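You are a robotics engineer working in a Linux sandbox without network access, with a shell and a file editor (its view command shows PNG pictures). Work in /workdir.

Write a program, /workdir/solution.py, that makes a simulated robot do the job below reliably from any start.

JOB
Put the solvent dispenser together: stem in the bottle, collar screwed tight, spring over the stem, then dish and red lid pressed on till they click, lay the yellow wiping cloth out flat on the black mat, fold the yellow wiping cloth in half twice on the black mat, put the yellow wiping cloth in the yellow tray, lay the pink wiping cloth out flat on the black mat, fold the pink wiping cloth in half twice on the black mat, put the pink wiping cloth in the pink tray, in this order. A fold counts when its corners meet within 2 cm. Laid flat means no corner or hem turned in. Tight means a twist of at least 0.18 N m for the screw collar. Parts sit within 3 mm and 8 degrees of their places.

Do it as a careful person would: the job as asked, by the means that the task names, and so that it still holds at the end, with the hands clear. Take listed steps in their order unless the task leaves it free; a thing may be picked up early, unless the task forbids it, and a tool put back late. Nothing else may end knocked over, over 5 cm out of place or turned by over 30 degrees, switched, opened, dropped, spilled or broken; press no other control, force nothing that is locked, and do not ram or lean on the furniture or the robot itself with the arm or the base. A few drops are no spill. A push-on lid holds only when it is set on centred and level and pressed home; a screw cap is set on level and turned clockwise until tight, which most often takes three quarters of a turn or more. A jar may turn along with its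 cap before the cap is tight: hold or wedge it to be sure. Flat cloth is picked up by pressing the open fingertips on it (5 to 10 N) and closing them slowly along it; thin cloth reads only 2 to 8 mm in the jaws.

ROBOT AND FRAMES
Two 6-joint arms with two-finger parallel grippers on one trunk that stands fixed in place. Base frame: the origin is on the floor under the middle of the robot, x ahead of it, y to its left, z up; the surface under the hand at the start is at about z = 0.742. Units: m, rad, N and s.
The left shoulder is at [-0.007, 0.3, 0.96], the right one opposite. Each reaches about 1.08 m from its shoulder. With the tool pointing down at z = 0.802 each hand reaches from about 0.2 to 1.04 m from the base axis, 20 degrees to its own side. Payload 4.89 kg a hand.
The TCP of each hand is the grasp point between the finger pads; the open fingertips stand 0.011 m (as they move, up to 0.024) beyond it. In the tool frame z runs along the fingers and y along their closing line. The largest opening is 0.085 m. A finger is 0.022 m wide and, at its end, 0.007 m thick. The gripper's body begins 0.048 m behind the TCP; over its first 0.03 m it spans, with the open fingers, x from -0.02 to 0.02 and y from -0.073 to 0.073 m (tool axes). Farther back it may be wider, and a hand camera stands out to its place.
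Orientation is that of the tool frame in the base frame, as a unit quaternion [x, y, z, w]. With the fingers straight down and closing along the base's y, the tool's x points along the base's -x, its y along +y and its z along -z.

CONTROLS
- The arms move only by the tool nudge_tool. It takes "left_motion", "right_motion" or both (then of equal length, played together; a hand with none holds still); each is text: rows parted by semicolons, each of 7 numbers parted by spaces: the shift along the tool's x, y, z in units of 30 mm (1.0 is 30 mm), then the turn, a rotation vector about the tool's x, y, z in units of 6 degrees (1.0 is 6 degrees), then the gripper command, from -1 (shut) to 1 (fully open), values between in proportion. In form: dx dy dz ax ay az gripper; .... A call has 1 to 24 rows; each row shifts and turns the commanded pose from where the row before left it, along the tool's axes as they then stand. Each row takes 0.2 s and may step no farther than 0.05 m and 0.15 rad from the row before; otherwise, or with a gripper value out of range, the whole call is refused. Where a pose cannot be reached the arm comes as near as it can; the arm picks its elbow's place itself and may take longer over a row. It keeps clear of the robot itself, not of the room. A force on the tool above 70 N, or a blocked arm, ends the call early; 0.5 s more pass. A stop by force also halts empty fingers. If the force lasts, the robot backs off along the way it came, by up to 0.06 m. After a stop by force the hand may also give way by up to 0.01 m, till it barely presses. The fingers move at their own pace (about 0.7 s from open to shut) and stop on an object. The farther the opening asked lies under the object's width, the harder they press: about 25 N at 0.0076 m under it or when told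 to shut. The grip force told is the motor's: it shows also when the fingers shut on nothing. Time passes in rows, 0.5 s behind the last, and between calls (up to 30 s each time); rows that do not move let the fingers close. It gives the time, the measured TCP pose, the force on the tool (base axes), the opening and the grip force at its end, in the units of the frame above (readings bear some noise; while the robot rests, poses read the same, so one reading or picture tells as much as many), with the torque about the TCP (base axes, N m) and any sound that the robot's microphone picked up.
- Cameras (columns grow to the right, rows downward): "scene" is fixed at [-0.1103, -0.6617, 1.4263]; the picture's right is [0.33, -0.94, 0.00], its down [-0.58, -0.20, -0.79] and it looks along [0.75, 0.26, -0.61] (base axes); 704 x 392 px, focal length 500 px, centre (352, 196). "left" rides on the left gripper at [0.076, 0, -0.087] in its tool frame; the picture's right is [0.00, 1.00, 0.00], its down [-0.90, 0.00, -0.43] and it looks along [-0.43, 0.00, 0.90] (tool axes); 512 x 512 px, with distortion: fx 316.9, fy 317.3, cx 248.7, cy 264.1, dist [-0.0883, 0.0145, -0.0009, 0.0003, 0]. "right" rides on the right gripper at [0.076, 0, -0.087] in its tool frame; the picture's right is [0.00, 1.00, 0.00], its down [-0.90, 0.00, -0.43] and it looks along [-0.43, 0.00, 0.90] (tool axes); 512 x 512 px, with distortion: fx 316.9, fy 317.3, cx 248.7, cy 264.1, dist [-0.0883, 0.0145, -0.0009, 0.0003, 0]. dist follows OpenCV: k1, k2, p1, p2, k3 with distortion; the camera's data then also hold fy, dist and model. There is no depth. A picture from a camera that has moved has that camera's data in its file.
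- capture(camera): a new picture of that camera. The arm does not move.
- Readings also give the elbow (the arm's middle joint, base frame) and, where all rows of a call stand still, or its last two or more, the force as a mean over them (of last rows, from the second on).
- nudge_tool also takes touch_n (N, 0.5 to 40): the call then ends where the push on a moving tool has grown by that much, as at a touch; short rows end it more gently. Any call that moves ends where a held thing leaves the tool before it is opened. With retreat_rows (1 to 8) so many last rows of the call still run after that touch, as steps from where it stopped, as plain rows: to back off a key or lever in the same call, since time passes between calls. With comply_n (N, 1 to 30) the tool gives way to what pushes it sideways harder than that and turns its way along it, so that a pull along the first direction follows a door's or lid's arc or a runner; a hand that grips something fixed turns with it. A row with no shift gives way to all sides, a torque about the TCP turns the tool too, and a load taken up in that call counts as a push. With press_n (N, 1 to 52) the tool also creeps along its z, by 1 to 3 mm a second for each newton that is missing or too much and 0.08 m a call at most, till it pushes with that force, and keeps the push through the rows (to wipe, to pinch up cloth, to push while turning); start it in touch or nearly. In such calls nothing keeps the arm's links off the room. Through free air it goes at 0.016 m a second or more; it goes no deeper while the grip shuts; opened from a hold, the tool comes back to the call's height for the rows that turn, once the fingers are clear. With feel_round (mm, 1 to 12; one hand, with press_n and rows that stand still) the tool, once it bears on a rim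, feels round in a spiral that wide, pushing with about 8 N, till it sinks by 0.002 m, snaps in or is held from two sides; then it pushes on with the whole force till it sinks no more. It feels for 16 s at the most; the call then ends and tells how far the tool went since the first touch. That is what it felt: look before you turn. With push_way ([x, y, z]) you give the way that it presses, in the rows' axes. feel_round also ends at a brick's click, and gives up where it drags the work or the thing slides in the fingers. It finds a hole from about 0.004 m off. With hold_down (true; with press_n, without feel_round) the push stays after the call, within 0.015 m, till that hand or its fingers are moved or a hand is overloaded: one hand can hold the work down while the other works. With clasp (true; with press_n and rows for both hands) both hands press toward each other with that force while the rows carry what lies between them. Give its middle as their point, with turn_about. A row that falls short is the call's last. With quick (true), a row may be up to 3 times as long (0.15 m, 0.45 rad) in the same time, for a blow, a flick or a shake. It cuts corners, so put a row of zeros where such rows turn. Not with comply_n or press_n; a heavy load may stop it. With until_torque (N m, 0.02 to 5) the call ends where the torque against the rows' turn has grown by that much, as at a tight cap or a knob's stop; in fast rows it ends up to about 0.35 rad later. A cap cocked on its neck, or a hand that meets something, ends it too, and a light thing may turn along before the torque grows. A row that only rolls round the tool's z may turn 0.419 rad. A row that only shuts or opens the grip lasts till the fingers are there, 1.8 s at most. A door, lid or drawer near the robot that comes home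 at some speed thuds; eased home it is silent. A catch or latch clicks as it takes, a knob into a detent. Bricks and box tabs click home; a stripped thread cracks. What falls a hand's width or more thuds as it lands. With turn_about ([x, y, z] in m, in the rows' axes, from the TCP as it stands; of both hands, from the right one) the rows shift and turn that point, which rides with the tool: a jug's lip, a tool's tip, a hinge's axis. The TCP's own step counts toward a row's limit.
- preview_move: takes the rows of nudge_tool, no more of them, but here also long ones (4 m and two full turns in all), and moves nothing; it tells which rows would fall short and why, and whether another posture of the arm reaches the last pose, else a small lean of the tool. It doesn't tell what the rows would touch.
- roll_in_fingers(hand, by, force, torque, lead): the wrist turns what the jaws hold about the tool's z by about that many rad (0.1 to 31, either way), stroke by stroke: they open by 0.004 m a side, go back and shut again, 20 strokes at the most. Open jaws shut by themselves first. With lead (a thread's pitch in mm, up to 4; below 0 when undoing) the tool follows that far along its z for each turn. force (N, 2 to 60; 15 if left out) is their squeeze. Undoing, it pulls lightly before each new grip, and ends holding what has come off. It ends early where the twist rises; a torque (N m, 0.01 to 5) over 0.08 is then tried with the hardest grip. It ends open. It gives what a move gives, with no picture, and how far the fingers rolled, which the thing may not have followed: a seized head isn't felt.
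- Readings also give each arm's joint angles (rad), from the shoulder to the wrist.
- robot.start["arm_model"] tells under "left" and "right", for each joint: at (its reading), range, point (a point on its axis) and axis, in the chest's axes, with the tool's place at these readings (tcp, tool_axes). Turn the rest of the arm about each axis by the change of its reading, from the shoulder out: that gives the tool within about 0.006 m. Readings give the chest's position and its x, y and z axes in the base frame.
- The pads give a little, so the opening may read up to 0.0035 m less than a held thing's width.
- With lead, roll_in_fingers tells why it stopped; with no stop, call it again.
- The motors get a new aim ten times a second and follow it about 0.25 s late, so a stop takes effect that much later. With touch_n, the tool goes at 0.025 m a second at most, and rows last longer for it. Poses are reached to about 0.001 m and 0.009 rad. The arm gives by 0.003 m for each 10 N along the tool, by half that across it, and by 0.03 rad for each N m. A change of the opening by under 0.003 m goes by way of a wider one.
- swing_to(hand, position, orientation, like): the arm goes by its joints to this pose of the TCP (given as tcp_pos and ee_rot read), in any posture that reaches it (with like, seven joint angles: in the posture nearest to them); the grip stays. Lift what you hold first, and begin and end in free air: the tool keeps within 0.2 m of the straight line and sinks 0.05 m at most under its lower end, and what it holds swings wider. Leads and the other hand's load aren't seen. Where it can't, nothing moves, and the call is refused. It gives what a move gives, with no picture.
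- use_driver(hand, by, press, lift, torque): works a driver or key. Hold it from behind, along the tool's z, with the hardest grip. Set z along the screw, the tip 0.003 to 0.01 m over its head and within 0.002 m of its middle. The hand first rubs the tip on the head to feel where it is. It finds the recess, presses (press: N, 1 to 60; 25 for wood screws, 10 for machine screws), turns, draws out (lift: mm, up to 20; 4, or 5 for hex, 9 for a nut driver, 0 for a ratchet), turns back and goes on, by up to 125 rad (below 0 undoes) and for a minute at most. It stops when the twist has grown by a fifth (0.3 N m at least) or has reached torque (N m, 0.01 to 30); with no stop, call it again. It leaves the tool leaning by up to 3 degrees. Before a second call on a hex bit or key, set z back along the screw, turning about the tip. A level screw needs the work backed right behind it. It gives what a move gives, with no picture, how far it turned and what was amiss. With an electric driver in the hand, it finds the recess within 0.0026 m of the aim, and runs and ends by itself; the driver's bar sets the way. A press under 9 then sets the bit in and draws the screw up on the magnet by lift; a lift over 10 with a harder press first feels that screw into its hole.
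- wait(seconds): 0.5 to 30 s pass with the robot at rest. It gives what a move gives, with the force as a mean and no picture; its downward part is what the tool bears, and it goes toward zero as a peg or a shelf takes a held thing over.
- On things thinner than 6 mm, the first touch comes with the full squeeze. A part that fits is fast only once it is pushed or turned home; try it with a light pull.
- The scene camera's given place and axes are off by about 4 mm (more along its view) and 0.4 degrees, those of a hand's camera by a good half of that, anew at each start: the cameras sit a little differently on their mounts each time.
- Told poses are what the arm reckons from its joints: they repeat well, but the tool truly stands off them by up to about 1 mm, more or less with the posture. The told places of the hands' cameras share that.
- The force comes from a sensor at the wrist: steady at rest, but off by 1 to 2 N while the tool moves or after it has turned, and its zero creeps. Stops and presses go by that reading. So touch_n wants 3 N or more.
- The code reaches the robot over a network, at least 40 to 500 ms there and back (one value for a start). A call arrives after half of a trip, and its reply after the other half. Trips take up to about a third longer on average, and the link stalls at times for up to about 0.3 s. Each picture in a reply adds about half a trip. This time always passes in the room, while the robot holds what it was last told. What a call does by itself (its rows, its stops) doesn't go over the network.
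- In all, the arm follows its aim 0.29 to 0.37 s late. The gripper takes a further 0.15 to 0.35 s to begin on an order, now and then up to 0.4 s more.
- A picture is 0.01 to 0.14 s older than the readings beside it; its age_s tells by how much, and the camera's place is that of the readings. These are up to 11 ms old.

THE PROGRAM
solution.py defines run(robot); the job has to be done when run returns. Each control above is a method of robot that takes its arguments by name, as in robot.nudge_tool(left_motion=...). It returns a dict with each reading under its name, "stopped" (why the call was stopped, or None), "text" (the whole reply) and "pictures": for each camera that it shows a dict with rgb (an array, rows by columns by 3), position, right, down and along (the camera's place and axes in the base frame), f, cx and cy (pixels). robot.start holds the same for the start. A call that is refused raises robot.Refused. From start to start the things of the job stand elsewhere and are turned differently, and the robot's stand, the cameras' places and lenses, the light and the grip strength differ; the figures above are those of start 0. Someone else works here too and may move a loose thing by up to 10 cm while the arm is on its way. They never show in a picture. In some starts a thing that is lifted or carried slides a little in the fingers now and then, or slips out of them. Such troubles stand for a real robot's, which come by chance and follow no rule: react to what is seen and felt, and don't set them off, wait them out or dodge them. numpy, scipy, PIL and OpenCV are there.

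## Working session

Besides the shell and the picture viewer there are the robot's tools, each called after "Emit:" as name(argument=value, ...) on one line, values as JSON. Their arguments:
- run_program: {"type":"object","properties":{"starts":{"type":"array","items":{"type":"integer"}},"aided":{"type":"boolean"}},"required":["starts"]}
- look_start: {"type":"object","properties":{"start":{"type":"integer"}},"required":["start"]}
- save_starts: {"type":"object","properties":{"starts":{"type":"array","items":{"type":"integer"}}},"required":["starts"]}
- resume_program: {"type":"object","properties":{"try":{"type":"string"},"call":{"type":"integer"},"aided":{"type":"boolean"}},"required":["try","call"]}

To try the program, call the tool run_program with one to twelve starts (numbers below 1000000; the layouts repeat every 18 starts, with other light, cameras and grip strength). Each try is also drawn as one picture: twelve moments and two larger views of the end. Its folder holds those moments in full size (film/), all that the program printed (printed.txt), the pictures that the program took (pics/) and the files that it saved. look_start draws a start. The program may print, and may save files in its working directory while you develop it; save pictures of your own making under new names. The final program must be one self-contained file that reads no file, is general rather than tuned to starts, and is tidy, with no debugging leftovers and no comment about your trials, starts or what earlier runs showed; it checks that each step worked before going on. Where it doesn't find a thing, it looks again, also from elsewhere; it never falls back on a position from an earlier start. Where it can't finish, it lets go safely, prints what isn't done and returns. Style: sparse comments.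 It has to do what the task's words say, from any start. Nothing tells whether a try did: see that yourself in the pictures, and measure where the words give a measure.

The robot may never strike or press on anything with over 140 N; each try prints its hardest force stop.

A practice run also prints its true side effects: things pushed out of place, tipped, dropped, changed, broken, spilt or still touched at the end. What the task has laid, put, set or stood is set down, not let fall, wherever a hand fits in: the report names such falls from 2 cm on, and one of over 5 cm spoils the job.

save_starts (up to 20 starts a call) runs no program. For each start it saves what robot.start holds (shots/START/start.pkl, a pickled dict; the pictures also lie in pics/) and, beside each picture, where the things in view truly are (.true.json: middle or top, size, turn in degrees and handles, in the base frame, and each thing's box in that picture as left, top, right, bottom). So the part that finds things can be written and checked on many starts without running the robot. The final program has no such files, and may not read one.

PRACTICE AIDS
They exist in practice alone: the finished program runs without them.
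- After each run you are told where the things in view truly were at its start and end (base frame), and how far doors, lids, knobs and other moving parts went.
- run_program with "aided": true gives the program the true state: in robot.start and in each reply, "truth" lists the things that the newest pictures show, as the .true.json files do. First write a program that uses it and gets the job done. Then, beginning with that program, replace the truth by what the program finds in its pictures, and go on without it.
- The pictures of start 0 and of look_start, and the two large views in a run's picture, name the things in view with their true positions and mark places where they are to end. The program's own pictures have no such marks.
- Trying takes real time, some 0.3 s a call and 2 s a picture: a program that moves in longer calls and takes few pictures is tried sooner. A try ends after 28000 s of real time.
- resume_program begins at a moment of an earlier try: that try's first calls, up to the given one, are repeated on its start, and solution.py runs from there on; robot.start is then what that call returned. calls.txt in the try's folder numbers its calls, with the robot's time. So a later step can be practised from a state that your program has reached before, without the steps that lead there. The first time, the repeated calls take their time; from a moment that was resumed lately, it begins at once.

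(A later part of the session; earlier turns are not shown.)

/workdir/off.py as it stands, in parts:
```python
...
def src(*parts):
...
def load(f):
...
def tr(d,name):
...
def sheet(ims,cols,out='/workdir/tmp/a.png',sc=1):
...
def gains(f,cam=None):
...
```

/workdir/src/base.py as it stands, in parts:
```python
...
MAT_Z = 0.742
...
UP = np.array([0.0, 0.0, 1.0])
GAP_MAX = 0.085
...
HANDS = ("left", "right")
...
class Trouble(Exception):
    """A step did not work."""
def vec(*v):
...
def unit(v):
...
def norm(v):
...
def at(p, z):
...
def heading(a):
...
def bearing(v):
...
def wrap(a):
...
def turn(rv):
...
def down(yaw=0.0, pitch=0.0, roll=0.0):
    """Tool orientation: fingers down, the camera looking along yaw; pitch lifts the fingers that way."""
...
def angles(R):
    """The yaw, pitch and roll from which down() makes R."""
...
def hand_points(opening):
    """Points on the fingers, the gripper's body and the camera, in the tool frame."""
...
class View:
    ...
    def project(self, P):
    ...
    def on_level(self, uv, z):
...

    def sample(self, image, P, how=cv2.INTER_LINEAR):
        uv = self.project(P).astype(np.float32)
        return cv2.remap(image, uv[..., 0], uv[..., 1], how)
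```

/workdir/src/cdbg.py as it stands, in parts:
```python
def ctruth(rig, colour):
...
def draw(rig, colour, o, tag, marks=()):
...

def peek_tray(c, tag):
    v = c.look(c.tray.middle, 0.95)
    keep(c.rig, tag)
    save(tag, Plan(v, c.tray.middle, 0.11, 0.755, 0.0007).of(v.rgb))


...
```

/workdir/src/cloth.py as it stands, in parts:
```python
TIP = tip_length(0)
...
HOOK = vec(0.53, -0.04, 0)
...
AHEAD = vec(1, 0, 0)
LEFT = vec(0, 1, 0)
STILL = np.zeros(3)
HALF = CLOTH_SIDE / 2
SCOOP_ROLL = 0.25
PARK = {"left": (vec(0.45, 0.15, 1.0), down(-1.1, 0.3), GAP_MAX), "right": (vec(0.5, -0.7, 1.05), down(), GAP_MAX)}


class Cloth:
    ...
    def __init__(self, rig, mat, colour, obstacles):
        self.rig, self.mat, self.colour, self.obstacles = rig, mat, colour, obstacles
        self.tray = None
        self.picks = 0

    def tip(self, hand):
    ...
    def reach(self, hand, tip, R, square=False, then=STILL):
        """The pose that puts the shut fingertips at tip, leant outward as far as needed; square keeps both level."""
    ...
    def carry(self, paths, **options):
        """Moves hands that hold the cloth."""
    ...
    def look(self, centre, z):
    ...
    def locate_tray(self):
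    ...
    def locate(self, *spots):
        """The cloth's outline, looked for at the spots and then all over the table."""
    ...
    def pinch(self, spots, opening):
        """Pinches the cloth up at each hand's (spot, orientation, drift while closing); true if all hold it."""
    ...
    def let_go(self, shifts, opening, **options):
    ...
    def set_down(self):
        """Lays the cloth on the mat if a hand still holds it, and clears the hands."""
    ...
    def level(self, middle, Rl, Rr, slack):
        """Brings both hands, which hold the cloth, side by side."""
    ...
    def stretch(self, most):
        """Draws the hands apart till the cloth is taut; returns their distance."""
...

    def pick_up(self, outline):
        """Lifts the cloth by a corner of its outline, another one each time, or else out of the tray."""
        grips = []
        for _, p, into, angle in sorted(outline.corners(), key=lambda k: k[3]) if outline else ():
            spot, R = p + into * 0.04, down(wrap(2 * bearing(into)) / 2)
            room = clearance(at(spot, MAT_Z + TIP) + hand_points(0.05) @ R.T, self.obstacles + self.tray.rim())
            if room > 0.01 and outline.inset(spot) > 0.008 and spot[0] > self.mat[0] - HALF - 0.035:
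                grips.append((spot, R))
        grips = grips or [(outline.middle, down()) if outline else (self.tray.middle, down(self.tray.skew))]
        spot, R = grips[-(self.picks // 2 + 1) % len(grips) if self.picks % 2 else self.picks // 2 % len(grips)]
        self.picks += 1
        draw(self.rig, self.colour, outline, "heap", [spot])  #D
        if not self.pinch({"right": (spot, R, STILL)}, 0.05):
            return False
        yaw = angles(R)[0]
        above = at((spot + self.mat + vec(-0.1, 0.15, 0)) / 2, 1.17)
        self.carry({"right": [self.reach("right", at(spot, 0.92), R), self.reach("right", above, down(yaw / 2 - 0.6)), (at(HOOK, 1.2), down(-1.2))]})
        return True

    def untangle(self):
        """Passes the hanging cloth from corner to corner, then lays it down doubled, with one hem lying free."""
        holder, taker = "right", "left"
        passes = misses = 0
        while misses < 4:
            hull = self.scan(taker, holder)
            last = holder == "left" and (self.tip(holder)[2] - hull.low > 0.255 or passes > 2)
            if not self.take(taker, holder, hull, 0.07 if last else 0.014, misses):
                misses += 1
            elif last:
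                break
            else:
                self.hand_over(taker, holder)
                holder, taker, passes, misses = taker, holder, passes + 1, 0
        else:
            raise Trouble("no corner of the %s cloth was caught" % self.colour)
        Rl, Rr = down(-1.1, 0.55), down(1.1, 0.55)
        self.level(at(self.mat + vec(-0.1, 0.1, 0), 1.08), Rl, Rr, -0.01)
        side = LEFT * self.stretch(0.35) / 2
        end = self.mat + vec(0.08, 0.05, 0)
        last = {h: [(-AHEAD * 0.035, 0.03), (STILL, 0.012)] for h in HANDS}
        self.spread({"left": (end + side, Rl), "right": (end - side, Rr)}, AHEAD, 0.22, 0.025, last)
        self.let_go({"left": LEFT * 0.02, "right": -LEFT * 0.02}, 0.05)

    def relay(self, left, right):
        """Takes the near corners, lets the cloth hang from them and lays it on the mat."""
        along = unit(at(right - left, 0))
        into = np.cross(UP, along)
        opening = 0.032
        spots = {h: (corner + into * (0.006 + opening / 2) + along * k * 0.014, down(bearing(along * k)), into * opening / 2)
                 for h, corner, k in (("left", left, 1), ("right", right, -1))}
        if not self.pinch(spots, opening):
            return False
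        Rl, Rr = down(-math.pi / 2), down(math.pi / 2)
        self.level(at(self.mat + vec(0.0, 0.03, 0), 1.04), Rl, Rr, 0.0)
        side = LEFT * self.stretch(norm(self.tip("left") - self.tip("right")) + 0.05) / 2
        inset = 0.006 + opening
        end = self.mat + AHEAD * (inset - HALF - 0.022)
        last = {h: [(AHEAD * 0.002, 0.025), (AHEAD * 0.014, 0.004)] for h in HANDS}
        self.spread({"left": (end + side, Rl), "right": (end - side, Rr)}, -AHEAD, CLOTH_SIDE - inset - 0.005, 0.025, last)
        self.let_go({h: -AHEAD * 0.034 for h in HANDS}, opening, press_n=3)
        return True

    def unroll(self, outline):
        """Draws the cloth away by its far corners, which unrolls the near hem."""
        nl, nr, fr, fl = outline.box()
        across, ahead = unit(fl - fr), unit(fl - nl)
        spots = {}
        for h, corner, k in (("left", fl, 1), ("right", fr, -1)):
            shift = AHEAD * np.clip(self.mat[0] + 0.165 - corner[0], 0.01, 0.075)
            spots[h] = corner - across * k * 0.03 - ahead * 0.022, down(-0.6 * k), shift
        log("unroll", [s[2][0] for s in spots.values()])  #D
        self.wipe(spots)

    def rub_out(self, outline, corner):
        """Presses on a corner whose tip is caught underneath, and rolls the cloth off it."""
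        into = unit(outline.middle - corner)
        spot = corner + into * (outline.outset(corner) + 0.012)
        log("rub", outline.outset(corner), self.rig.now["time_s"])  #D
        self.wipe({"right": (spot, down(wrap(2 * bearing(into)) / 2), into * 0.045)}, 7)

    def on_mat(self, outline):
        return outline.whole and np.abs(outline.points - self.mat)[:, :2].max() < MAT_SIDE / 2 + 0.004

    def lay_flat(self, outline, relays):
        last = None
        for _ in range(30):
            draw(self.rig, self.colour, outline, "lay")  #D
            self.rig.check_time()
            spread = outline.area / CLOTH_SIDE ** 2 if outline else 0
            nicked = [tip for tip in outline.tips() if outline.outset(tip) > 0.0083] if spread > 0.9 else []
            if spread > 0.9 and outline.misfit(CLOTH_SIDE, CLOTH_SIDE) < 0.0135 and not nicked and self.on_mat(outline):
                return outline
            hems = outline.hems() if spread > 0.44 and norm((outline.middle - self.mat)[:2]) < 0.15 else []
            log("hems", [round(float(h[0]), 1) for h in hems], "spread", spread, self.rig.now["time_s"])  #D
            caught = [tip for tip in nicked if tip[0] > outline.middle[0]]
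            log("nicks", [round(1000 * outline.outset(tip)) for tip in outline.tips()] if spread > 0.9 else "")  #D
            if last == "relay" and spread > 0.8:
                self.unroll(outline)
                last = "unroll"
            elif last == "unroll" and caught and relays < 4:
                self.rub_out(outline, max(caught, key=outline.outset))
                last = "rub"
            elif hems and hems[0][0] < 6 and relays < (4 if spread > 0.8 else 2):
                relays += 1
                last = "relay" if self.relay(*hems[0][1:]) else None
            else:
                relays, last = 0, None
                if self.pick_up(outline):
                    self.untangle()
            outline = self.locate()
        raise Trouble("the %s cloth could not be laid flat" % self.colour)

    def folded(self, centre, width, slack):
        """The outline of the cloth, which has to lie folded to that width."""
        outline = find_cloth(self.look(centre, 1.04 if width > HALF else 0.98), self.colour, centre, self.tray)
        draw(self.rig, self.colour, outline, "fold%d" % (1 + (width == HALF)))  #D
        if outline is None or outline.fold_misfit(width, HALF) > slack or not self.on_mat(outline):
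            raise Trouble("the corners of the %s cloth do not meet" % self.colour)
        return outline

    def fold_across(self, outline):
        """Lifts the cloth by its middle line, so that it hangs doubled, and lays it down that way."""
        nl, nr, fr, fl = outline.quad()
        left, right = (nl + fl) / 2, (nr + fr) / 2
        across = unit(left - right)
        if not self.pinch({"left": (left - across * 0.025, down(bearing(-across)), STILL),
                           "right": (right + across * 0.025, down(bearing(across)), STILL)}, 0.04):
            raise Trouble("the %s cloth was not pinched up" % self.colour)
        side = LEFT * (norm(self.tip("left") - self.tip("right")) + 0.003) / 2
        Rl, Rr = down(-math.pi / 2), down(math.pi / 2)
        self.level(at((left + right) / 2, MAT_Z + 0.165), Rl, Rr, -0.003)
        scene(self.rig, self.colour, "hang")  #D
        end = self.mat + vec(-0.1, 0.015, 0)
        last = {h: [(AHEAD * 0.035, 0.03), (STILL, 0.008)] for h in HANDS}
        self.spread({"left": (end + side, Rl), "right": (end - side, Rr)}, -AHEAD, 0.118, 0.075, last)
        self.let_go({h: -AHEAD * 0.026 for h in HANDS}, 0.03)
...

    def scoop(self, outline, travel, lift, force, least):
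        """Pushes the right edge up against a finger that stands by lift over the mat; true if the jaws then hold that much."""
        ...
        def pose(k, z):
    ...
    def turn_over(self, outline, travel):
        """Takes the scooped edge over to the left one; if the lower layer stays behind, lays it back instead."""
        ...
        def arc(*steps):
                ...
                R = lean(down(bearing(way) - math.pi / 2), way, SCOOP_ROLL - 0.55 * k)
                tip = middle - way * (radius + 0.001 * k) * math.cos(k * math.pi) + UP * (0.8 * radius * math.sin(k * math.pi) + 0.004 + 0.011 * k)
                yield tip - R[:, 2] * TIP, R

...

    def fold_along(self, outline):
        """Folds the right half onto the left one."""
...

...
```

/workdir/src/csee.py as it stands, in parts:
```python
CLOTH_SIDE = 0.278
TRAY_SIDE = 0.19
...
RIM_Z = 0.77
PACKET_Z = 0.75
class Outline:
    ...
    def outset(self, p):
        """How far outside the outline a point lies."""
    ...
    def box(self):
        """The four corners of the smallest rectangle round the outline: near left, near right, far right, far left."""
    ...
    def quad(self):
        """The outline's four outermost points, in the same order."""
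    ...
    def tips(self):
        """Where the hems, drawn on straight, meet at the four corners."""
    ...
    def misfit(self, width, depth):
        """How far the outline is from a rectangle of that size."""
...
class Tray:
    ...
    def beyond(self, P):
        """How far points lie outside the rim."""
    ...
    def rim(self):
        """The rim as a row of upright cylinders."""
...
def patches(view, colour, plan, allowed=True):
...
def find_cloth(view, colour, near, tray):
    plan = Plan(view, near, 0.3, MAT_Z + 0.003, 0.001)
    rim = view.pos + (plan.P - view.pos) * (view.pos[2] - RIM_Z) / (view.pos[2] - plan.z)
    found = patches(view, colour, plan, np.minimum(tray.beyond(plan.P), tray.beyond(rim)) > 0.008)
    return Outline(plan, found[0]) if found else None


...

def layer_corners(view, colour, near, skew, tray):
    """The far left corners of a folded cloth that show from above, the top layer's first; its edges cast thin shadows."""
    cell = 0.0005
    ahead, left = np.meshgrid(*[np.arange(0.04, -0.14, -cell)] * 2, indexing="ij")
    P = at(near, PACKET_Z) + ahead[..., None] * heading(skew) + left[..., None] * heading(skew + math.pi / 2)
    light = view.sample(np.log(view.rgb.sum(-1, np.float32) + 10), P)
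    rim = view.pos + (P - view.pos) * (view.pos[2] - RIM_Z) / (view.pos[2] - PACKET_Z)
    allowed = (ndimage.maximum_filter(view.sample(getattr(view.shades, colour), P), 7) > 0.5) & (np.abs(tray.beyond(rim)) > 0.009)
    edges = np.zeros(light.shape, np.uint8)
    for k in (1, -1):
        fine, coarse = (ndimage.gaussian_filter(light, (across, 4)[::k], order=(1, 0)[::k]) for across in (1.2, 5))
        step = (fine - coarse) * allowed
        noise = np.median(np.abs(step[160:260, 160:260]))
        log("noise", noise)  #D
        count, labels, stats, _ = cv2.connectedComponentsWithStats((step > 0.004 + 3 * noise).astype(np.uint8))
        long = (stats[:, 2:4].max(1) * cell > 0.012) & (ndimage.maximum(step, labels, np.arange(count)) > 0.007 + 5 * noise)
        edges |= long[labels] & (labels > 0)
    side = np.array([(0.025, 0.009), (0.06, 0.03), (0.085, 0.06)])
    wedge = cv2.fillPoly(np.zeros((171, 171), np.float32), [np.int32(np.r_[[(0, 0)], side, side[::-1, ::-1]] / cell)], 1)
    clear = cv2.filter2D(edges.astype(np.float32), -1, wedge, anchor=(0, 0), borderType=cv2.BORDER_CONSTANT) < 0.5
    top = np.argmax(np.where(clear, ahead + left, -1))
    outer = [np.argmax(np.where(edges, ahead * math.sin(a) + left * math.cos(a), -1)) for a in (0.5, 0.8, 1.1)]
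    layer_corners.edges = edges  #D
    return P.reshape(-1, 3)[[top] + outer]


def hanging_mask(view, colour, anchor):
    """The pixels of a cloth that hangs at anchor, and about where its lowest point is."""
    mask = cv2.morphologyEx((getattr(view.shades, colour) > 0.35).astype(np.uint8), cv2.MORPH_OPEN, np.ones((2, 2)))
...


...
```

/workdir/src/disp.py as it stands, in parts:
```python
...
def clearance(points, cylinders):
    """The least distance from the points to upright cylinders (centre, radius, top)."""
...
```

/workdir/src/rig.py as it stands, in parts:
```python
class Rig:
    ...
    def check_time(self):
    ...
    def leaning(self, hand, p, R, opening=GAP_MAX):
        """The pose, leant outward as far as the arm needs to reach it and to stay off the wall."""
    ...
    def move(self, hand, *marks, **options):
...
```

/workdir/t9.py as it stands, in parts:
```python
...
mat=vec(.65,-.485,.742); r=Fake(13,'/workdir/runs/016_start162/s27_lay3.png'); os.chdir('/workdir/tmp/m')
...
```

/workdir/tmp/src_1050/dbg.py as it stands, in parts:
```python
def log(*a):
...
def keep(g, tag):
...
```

View /workdir/tmp/a.png

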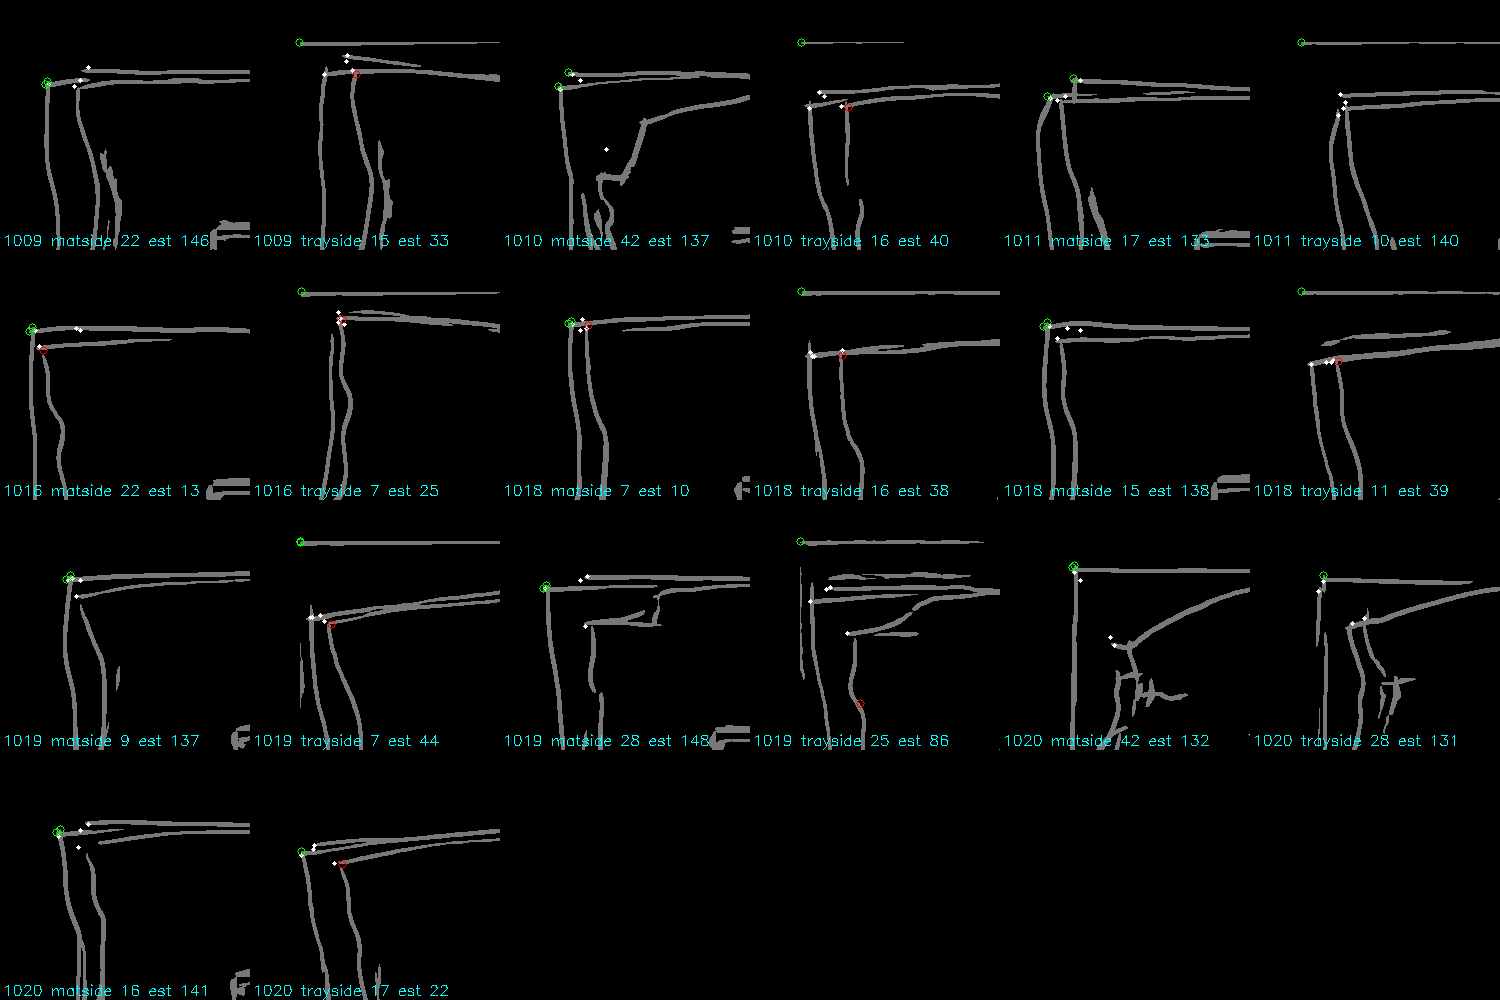

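```bash
cd /workdir && cat > z27.py <<'EOF'
from off import *
import re,os
from scipy import ndimage
ns=src('base','see','csee','rig','dbg'); globals().update({k:ns[k] for k in('heading','vec','at','UP','unit')})
ims=[]
tags=sys.argv[2].split(',')
for r in sorted(glob.glob('runs/%s*'%sys.argv[1])):
    fs=sorted(glob.glob(r+'/s*_*.png'),key=lambda f:int(re.search(r'/s(\d+)_',f).group(1)))
    g=gains(fs[0],'right') if fs else 1
    for f in fs:
        tag=f.split('_')[-1][:-4]
        if tag not in tags: continue
        d=json.load(open(f[:-4]+'.json')); 
        ts=[t for t in d['truth'] if 'wiping' in t['name'] and t['lies_open']<.4]
        t=min(ts,key=lambda t:np.linalg.norm(np.array(t['centre'])-d['tcp']))
        C=np.array(t['own_corners'])
        v=ns['View'](load(f),g)
        tt=tr(d,t['name'].split()[0]+' tray')
        tray=ns['Tray'](np.array([at(tt.get('top') or tt['centre'],0)+heading(np.radians(tt['yaw']+45+90*k))*.134 for k in range(4)]))
        skew=tray.skew; near=tray.middle+ns['turn'](UP*skew)@vec(.07,.07,0)
        cell=.0003
        ahead,left=np.meshgrid(*[np.arange(0.035,-0.04,-cell)]*2,indexing='ij')
        P=at(near,.75)+ahead[...,None]*heading(skew)+left[...,None]*heading(skew+np.pi/2)
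        L=v.sample(np.log(v.rgb.astype(np.float32).sum(-1)+10),P)
        G=ndimage.gaussian_filter
        ea=G(L,(1.5,7),order=(1,0))-G(L,(3.5,7),order=(1,0)); eb=G(L,(7,1.5),order=(0,1))-G(L,(7,3.5),order=(0,1))
        im=np.clip(np.dstack([ea,eb,0*ea])*255/0.008,0,255).astype(np.uint8)
        for c in C:
            q=v.on_level(v.project(c),.75)-near
            cv2.circle(im,tuple(int((0.035-q@heading(skew+a))/cell) for a in(np.pi/2,0)),2,(255,255,255),-1)
        ims+=[im,np.clip(v.sample(v.rgb,P)*1.3,0,255).astype(np.uint8)]
sheet(ims,6)
EOF
python3 z27.py 032 trayside
```

```text
(no output)
```

View /workdir/tmp/a.png

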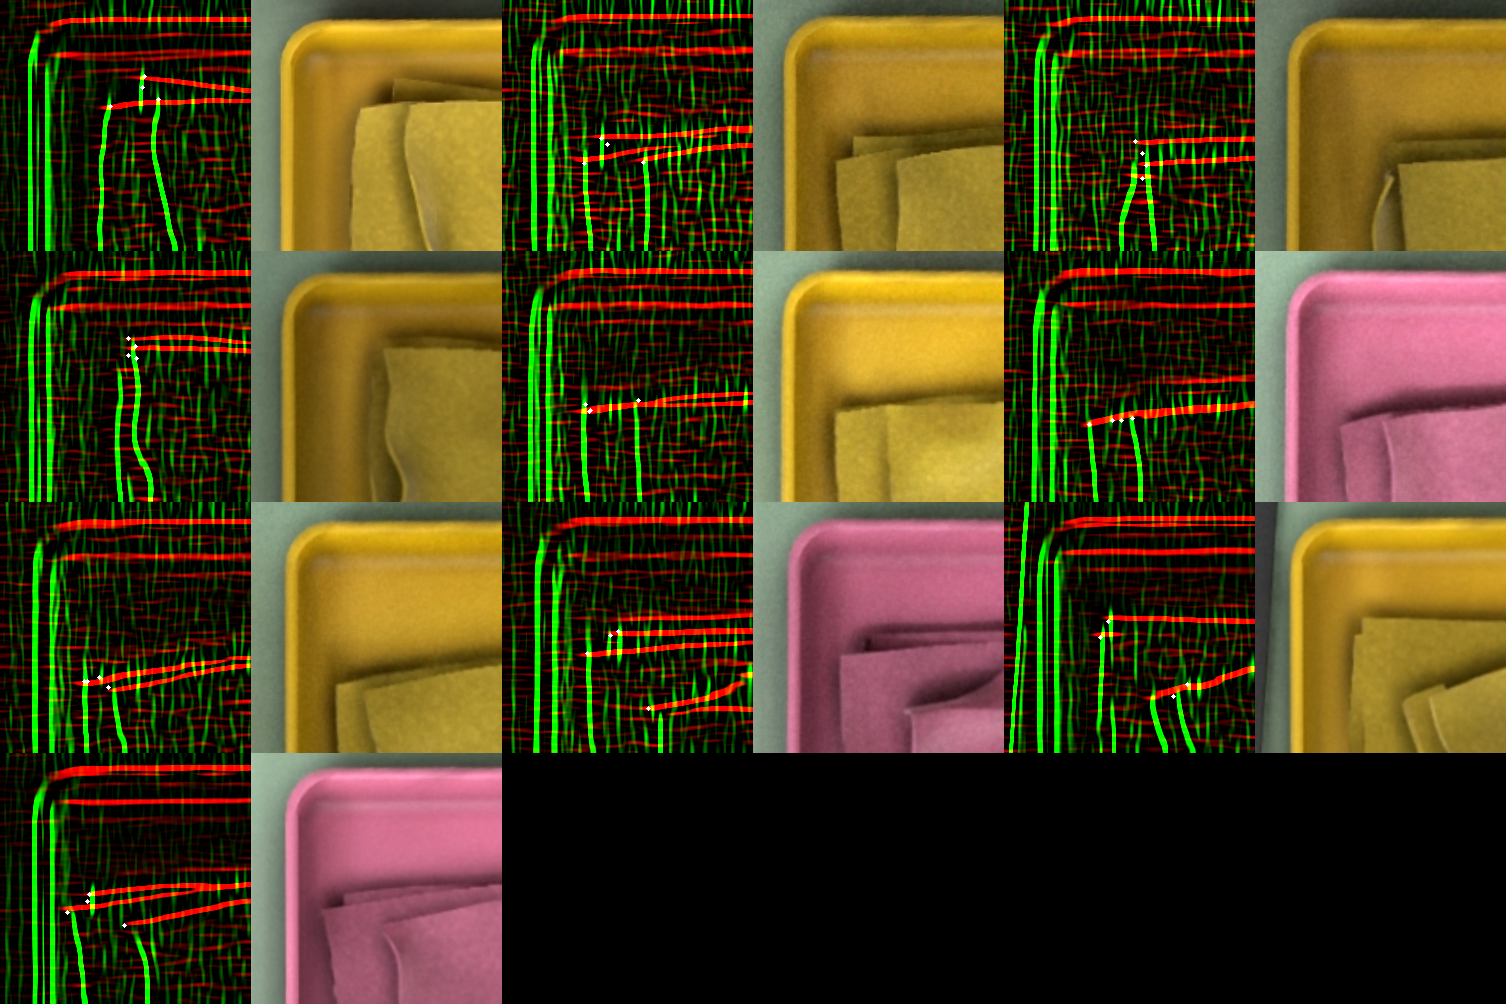

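```bash
cd /workdir && python3 - <<'EOF'
s=open('src/csee.py').read()
a=s.index("def layer_corners("); b=s.index("def hanging_mask(")
s=s[:a]+'''def layer_corners(view, colour, near, skew, tray):
    """The far left corners of a folded cloth that show from above, the top layer's first; its edges cast thin shadows."""
    cell = 0.0005
    ahead, left = np.meshgrid(*[np.arange(0.04, -0.14, -cell)] * 2, indexing="ij")
    P = at(near, PACKET_Z) + ahead[..., None] * heading(skew) + left[..., None] * heading(skew + math.pi / 2)
    light = view.sample(np.log(view.rgb.sum(-1, np.float32) + 10), P)
    allowed = ndimage.maximum_filter(view.sample(getattr(view.shades, colour), P), 7) > 0.5
    allowed &= ndimage.minimum_filter(view.sample(view.free, P), 15) > 0.99
    allowed &= (tray.beyond(P) > 0.012) | (np.maximum(tray.beyond(P), tray.beyond(view.between(P, RIM_Z))) < -0.0105)
    edges = np.zeros(light.shape, bool)
    for k in (1, -1):
        fine, coarse = (ndimage.gaussian_filter(light, (across, 4)[::k], order=(1, 0)[::k]) for across in (1.1, 3.5))
        step = (fine - coarse) * allowed
        noise = np.median(np.abs(step[140:220, 140:220]))
        log("noise", noise)  #D
        count, labels, stats, _ = cv2.connectedComponentsWithStats((step > 0.003 + 3 * noise).astype(np.uint8))
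        real = (stats[:, 2:4].max(1) * cell > 0.012) & (ndimage.maximum(step, labels, np.arange(count)) > 0.008 + 5 * noise)
        edges |= real[labels] & (labels > 0)
    side = np.array([(0.022, 0.009), (0.05, 0.028), (0.08, 0.06)])
    wedge = cv2.fillPoly(np.zeros((161, 161), np.float32), [np.int32(np.r_[[(0, 0)], side, side[::-1, ::-1]] / cell)], 1)
    clear = cv2.filter2D(edges.astype(np.float32), -1, wedge, anchor=(0, 0), borderType=cv2.BORDER_CONSTANT) < 0.5
    top = np.argmax(np.where(clear, ahead + left, -1))
    outer = [np.argmax(np.where(edges, ahead * math.sin(a) + left * math.cos(a), -1)) for a in (0.5, 0.8, 1.1)]
    layer_corners.edges = edges  #D
    return P.reshape(-1, 3)[[top] + outer]


'''+s[b:]
s=s.replace('''    rim = view.pos + (plan.P - view.pos) * (view.pos[2] - RIM_Z) / (view.pos[2] - plan.z)
    found = patches(view, colour, plan, np.minimum(tray.beyond(plan.P), tray.beyond(rim)) > 0.008)''','''    found = patches(view, colour, plan, np.minimum(tray.beyond(plan.P), tray.beyond(view.between(plan.P, RIM_Z))) > 0.008)''')
open('src/csee.py','w').write(s)
s=open('src/base.py').read()
s=s.replace('''    def sample(self, image''','''    def between(self, P, z):
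        """Where the lines of sight to points pass the height z."""
        return self.pos + (P - self.pos) * (self.pos[2] - z) / (self.pos[2] - P[..., 2:])

    def sample(self, image''')
open('src/base.py','w').write(s)
EOF
python3 z26.py 032 matside,trayside; python3 z26.py 032 mattop,traytop | cut -c1-32 | paste - -;  python3 z26.py 032 matside,trayside >/dev/null
```

```text
1009 matside true 22 est 18 [1.86, 1.65]
1009 trayside true 15 est 18 [2.22, 2.28]
1010 matside true 42 est 48 [2.0, 2.45]
1010 trayside true 16 est 22 [3.29, 3.21]
1011 matside true 17 est 16 [1.9, 1.69]
1011 trayside true 10 est 9 [3.2, 3.16]
1016 matside true 22 est 12 [1.64, 1.55]
1016 trayside true 7 est 4 [2.44, 2.45]
1018 matside true 7 est 10 [2.11, 1.82]
1018 trayside true 16 est 18 [2.48, 2.36]
1018 matside true 15 est 13 [1.78, 1.54]
1018 trayside true 11 est 15 [2.15, 1.85]
1019 matside true 9 est 13 [2.18, 2.17]
1019 trayside true 7 est 14 [2.57, 2.64]
1019 matside true 28 est 31 [1.93, 1.8]
1019 trayside true 25 est 34 [2.24, 2.2]
1020 matside true 42 est 53 [2.81, 2.44]
1020 trayside true 28 est 39 [2.45, 2.34]
1020 matside true 16 est 13 [1.6, 1.49]
1020 trayside true 17 est 20 [2.06, 1.85]
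1009 mattop true 22 est 16 [2.39	1009 traytop true 15 est 18 [2.3
1010 mattop true 42 est 79 [2.37	1010 traytop true 16 est 41 [2.6
1011 mattop true 17 est 76 [2.51	1011 traytop true 10 est 86 [3.1
1016 mattop true 22 est 23 [2.06	1016 traytop true 7 est 3 [2.26,
1018 mattop true 7 est 10 [2.1, 	1018 traytop true 16 est 17 [2.3
1018 mattop true 15 est 26 [2.25	1018 traytop true 11 est 24 [2.3
1019 mattop true 9 est 3 [2.2, 2	1019 traytop true 7 est 70 [2.74
1019 mattop true 28 est 73 [2.04	1019 traytop true 25 est 74 [2.0
1020 mattop true 42 est 82 [2.41	1020 traytop true 28 est 90 [2.4
1020 mattop true 16 est 12 [1.9,	1020 traytop true 17 est 41 [1.9
```

View /workdir/tmp/a.png

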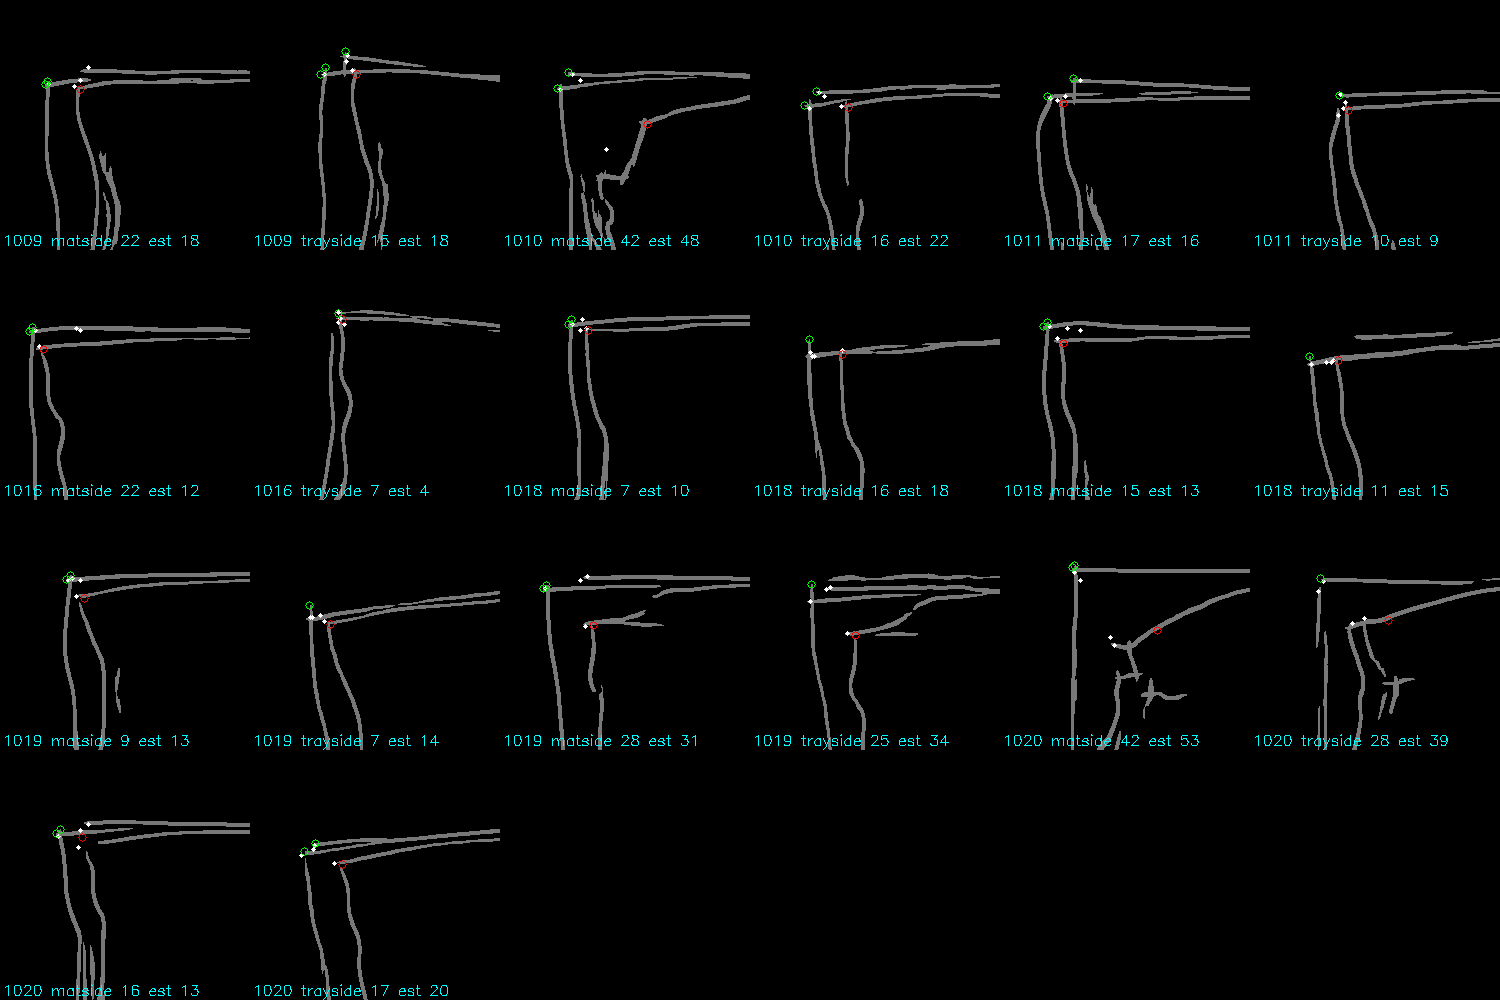

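```bash
cd /workdir && cp src/cloth.py src/cloth_032.txt && python3 - <<'EOF'
s=open('src/csee.py').read()
s=s.replace('''    return P.reshape(-1, 3)[[top] + outer]
''','''    return P.reshape(-1, 3)[[top] + outer] + heading(skew + math.pi / 4) * vec(0.0015, -0.0015, -0.0015, -0.0015)[:, None]
''')
open('src/csee.py','w').write(s)

s=open('src/cloth.py').read()
def rep(a,b):
    global s
    assert s.count(a)==1,a
    s=s.replace(a,b)
rep("        self.picks = 0\n","        self.picks = self.misses = self.relays = 0\n")
rep("SCOOP_ROLL = 0.25\n","SCOOP_ROLL = 0.25\nMEET = 0.019\n")
a=s.index("    def pick_up("); b=s.index("    def untangle(")
s=s[:a]+'''    def pick_up(self, outline):
        """Lifts the cloth by its sharpest corner, later by its nearest one, or else out of the tray."""
        grips = []
        for _, p, into, angle in sorted(outline.corners(), key=lambda k: k[1][0] if self.picks else k[3]) if outline else ():
            spot, R = p + into * 0.04, down(wrap(2 * bearing(into)) / 2)
            room = clearance(at(spot, MAT_Z + TIP) + hand_points(0.05) @ R.T, self.obstacles + self.tray.rim())
            if room > 0.01 and outline.inset(spot) > 0.008 and spot[0] > self.mat[0] - HALF - 0.035:
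                grips.append((spot, R))
        grips.append((outline.middle, down()) if outline else (self.tray.middle, down(self.tray.skew)))
        spot, R = grips[self.misses % len(grips)]
        draw(self.rig, self.colour, outline, "heap", [spot])  #D
        if not self.pinch({"right": (spot, R, STILL)}, 0.05):
            self.misses += 1
            return False
        self.picks, self.misses = self.picks + 1, 0
        above = at((spot + self.mat + vec(-0.1, 0.15, 0)) / 2, 1.17)
        self.carry({"right": [self.reach("right", at(spot, 0.92 if outline else 1.08), R),
                              self.reach("right", above, down(angles(R)[0] / 2 - 0.6)), (at(HOOK, 1.2), down(-1.2))]})
        return True

'''+s[b:]
a=s.index("    def relay("); b=s.index("    def unroll(")
s=s[:a]+'''    def relay(self, left, right, open_already):
        """Takes the near hem at its ends, lets the cloth hang from it and lays it on the mat."""
        along = unit(at(right - left, 0))
        into = np.cross(UP, along)
        opening = 0.032
        inward = np.clip((norm(right - left) - 0.185) / 2, 0.014, (0.04 if open_already else 0.02, 0.04))
        spots = {h: (corner + into * (0.006 + opening / 2) + along * k * shift, down(bearing(along * k)), into * opening / 2)
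                 for h, corner, k, shift in zip(HANDS, (left, right), (1, -1), inward)}
        if not self.pinch(spots, opening):
            return False
        Rl, Rr = down(-math.pi / 2), down(math.pi / 2)
        self.level(at(self.mat + vec(0.0, 0.03, 0), 1.04), Rl, Rr, 0.0)
        side = LEFT * self.stretch(norm(self.tip("left") - self.tip("right")) + 0.05) / 2
        inset = 0.006 + opening
        end = self.mat + vec(inset - HALF - 0.022, (inward[1] - inward[0]) / 2, 0)
        last = {h: [(AHEAD * 0.002, 0.025), (AHEAD * 0.014, 0.004)] for h in HANDS}
        self.spread({"left": (end + side, Rl), "right": (end - side, Rr)}, -AHEAD, CLOTH_SIDE - inset - 0.005, 0.025, last)
        self.let_go({h: -AHEAD * 0.034 for h in HANDS}, opening, press_n=3)
        return True

'''+s[b:]
a=s.index("    def rub_out("); b=s.index("    def on_mat(")
s=s[:a]+s[b:]
a=s.index("    def lay_flat("); b=s.index("    def folded(")
s=s[:a]+'''    def lies_flat(self, outline):
        """Whether no corner or hem is turned in; a tip that stays curled however it is laid may stand a little short."""
        if outline.area < 0.9 * CLOTH_SIDE ** 2 or not self.on_mat(outline):
            return False
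        curl = 0.0015 * np.clip(self.relays - 1, 0, 3)
        log("nicks", [round(1000 * outline.outset(tip)) for tip in outline.tips()])  #D
        return outline.misfit(CLOTH_SIDE, CLOTH_SIDE) < 0.0135 + curl / 2 and max(map(outline.outset, outline.tips())) < 0.009 + curl

    def lay_flat(self, outline, relays):
        just_laid = False
        for _ in range(40):
            draw(self.rig, self.colour, outline, "lay")  #D
            self.rig.check_time()
            if outline and self.lies_flat(outline):
                return outline
            spread = outline.area / CLOTH_SIDE ** 2 if outline else 0
            hems = outline.hems() if spread > 0.44 and norm((outline.middle - self.mat)[:2]) < 0.15 else []
            log("hems", [round(float(h[0]), 1) for h in hems], "spread", spread, self.rig.now["time_s"])  #D
            if just_laid and spread > 0.8:
                self.unroll(outline)
                just_laid = False
            elif hems and hems[0][0] < 6 and relays < (4 if spread > 0.8 else 2):
                relays += 1
                just_laid = self.relay(*hems[0][1:], spread > 0.8)
                self.relays += just_laid
            else:
                relays, just_laid = 0, False
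                if self.pick_up(outline):
                    self.untangle()
            outline = self.locate()
        raise Trouble("the %s cloth could not be laid flat" % self.colour)

'''+s[b:]
rep('''        left, right = (nl + fl) / 2, (nr + fr) / 2
''','''        # A slight slant lets the lower layer stand out on the right, where it is scooped up next.
        left, right = (nl + fl) / 2 + AHEAD * 0.0035, (nr + fr) / 2
''')
rep("tip = middle - way * (radius + 0.001 * k)","tip = middle - way * (radius - 0.003 * k)")
a=s.index("    def fold_along(")
s=s[:a]+'''    def corners_meet(self, near, skew, hidden=()):
        """Looks closely at the open corner of the cloth, folded twice; hidden are corners known to lie underneath."""
        rig = self.rig
        yaw = skew - math.pi / 2
        rig.move("right", rig.leaning("right", at(near + heading(yaw) * 0.05 - AHEAD * 0.01, 0.83), down(yaw)) + (GAP_MAX,))
        view = rig.look("right")
        keep(rig, "trayside" if self.tray.beyond(near) < 0 else "matside")  #D
        corners = np.array(list(layer_corners(view, self.colour, near, skew, self.tray)) + list(hidden))[:, :2]
        apart = np.linalg.norm(corners[:, None] - corners, axis=-1).max()
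        packet(self, "tray" if self.tray.beyond(near) < 0 else "mat", corners, apart)  #D
        return apart < MEET and norm(corners[0] - near[:2]) < 0.035

    def fold_along(self, outline):
        """Folds the right half onto the left one."""
        for travel in (0.052, 0.056, 0.049):
            if self.scoop(outline, travel, 0.0025, 16, 0.001) and self.turn_over(outline, travel):
                break
            outline = self.folded(outline.middle, CLOTH_SIDE, 0.014)
        else:
            raise Trouble("the edge of the %s cloth was not caught" % self.colour)
        under = [outline.quad()[3]]
        outline = self.folded(outline.middle + LEFT * HALF / 2, HALF, 0.02)
        if self.corners_meet(outline.box()[3], 0.0, under):
            return outline
        outline = self.settle(outline)
        if self.corners_meet(outline.box()[3], 0.0):
            return outline
        raise Trouble("the corners of the %s cloth do not meet" % self.colour)

    def catch(self, outline):
        """Takes the folded cloth by its last fold; returns how far the fingers went for it."""
        for travel in (0.035, 0.04, 0.045):
            if self.scoop(outline, travel, 0.015, 8, 0.0022):
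                return travel
            outline = self.folded(outline.middle, HALF, 0.02)
        raise Trouble("the folded %s cloth was not caught" % self.colour)

    def settle(self, outline):
        """Lifts the folded cloth and draws it along the mat, which smooths its layers."""
        log("settle")  #D
        self.catch(outline)
        tip, R = at(self.tip("right"), MAT_Z), down(angles(self.rig.pose("right")[1])[0])
        self.carry({"right": [self.reach("right", tip + vec(0, -aside, up), R) for aside, up in ((0, 0.015), (0.01, 0.07), (0.05, 0.07), (0.094, 0.03), (0.09, 0.01))]}, step=0.025)
        self.let_go({"right": -LEFT * 0.014}, 0.03)
        return self.folded(outline.middle - LEFT * 0.09, HALF, 0.016)

    def stow(self, outline):
        """Draws the folded cloth by its last fold over the rim into the tray."""
        rig = self.rig
        self.locate_tray()
        travel = self.catch(outline)
        tip, way = at(self.tip("right"), MAT_Z), heading(self.tray.skew - math.pi / 2)
        end = self.tray.middle + way * (HALF / 2 - travel + 0.012)
        gate = self.tray.middle - way * (TRAY_SIDE / 2 + 0.03)
        yaw = angles(rig.pose("right")[1])[0]
        tail = tip + heading(yaw + math.pi / 2) * 0.08
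        path = [(tip + UP * 0.015, yaw)]
        curve = [tip * (1 - t) ** 2 + (gate - way * 0.09) * 2 * t * (1 - t) + gate * t * t for t in np.linspace(0.1, 1, 10)]
        for k, p in enumerate(curve + [gate + way * 0.03, gate + way * 0.06]):
            tail = p + unit(tail - p) * 0.08
            path.append((at(p, MAT_Z + min(0.07, 0.04 + 0.02 * k)), bearing(p - tail) + math.pi / 2))
        path += [(end + way * beyond + UP * up, self.tray.skew) for beyond, up in ((-0.04, 0.05), (0.004, 0.03), (0, 0.012))]
        self.carry({"right": [self.reach("right", p, down(yaw)) for p, yaw in path]}, step=0.025)
        self.let_go({"right": way * 0.014}, 0.03)
        self.locate_tray()
        if not self.corners_meet(self.tray.middle + turn(UP * self.tray.skew) @ vec(0.07, 0.07, 0), self.tray.skew):
            raise Trouble("the %s cloth does not lie folded in its tray" % self.colour)

    def put_away(self):
        for attempt in range(10):
            try:
                self.locate_tray()
                outline = self.locate(self.mat + vec(0.06, 0.3, 0)) if attempt == 0 else self.locate()
                return self.stow(self.fold_along(self.fold_across(self.lay_flat(outline, 2 * (attempt > 0)))))
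            except Trouble as trouble:
                log("TROUBLE", trouble, self.rig.now["time_s"])  #D
                why = trouble
                self.set_down()
                self.rig.check_time()
        raise why
'''
open('src/cloth.py','w').write(s)
s=open('src/cdbg.py').read()
a=s.index("def peek_tray")
s=s[:a]+'''def packet(c, tag, corners, apart):
    t = ctruth(c.rig, c.colour)
    if t:
        C = np.array(t["own_corners"])
        C = C[np.argsort(C[:, 2])]
        D = C[:, None] - C
        log("  PACKET", tag, np.round(1000 * (C[1:] - C[0])).astype(int).tolist(), "spread %.0f/est%.0f" % (1000 * np.linalg.norm(D[..., :2], axis=-1).max(), 1000 * apart), "seen", np.round(1000 * (corners - C[0, :2])).astype(int).tolist(), "top", t["top_z"], "open", t["lies_open"], c.rig.now["time_s"])
    else:
        log("  PACKET", tag, "spread ?/est%.0f" % (1000 * apart), c.rig.now["time_s"])
'''
open('src/cdbg.py','w').write(s)
EOF
cat t9.py
```

```text
from mock import *
ns=src('base','see','csee','rig','dbg','cdbg','disp','cloth','main','p'); globals().update(ns)
for k in ('keep','draw','scene','flip','peek_tray','corners_now','save'): ns[k]=lambda *a,**k:None
ns['log']=print
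class O:
    whole=True
    def __init__(s,c,w,d,a=0):
        s.q=c+np.array([(-d/2,w/2,0),(-d/2,-w/2,0),(d/2,-w/2,0),(d/2,w/2,0)])@turn(UP*a).T; s.middle=c
    def box(s): return s.q
    def outset(s,p): return .014
mat=vec(.65,-.485,.742); r=Fake(13,'/workdir/runs/016_start162/s27_lay3.png'); os.chdir('/workdir/tmp/m')
rig=Rig(r); rig.wall=mat[0]+.445; c=Cloth(rig,mat,'yellow',[]); c.look(mat,1.0)
o=O(mat-vec(.05,0,0),.278,.139,.05)
print(c.scoop(o,.045,.0025,16,.001), c.turn_over(o,.045))
o=O(mat,.278,.278,.05)
for k in o.box()[2:]: c.rub_out(o,k)
c.tray=Tray(O(mat+vec(.2,-.29,0),.19,.19,.1).q)
peek(c,c.tray.middle+vec(.07,.07,0),'tray'); peek(c,mat+vec(.02,.14,0),'mat')
clear_hands(rig); print(rig.pose('left')[0],rig.pose('right')[0])
```

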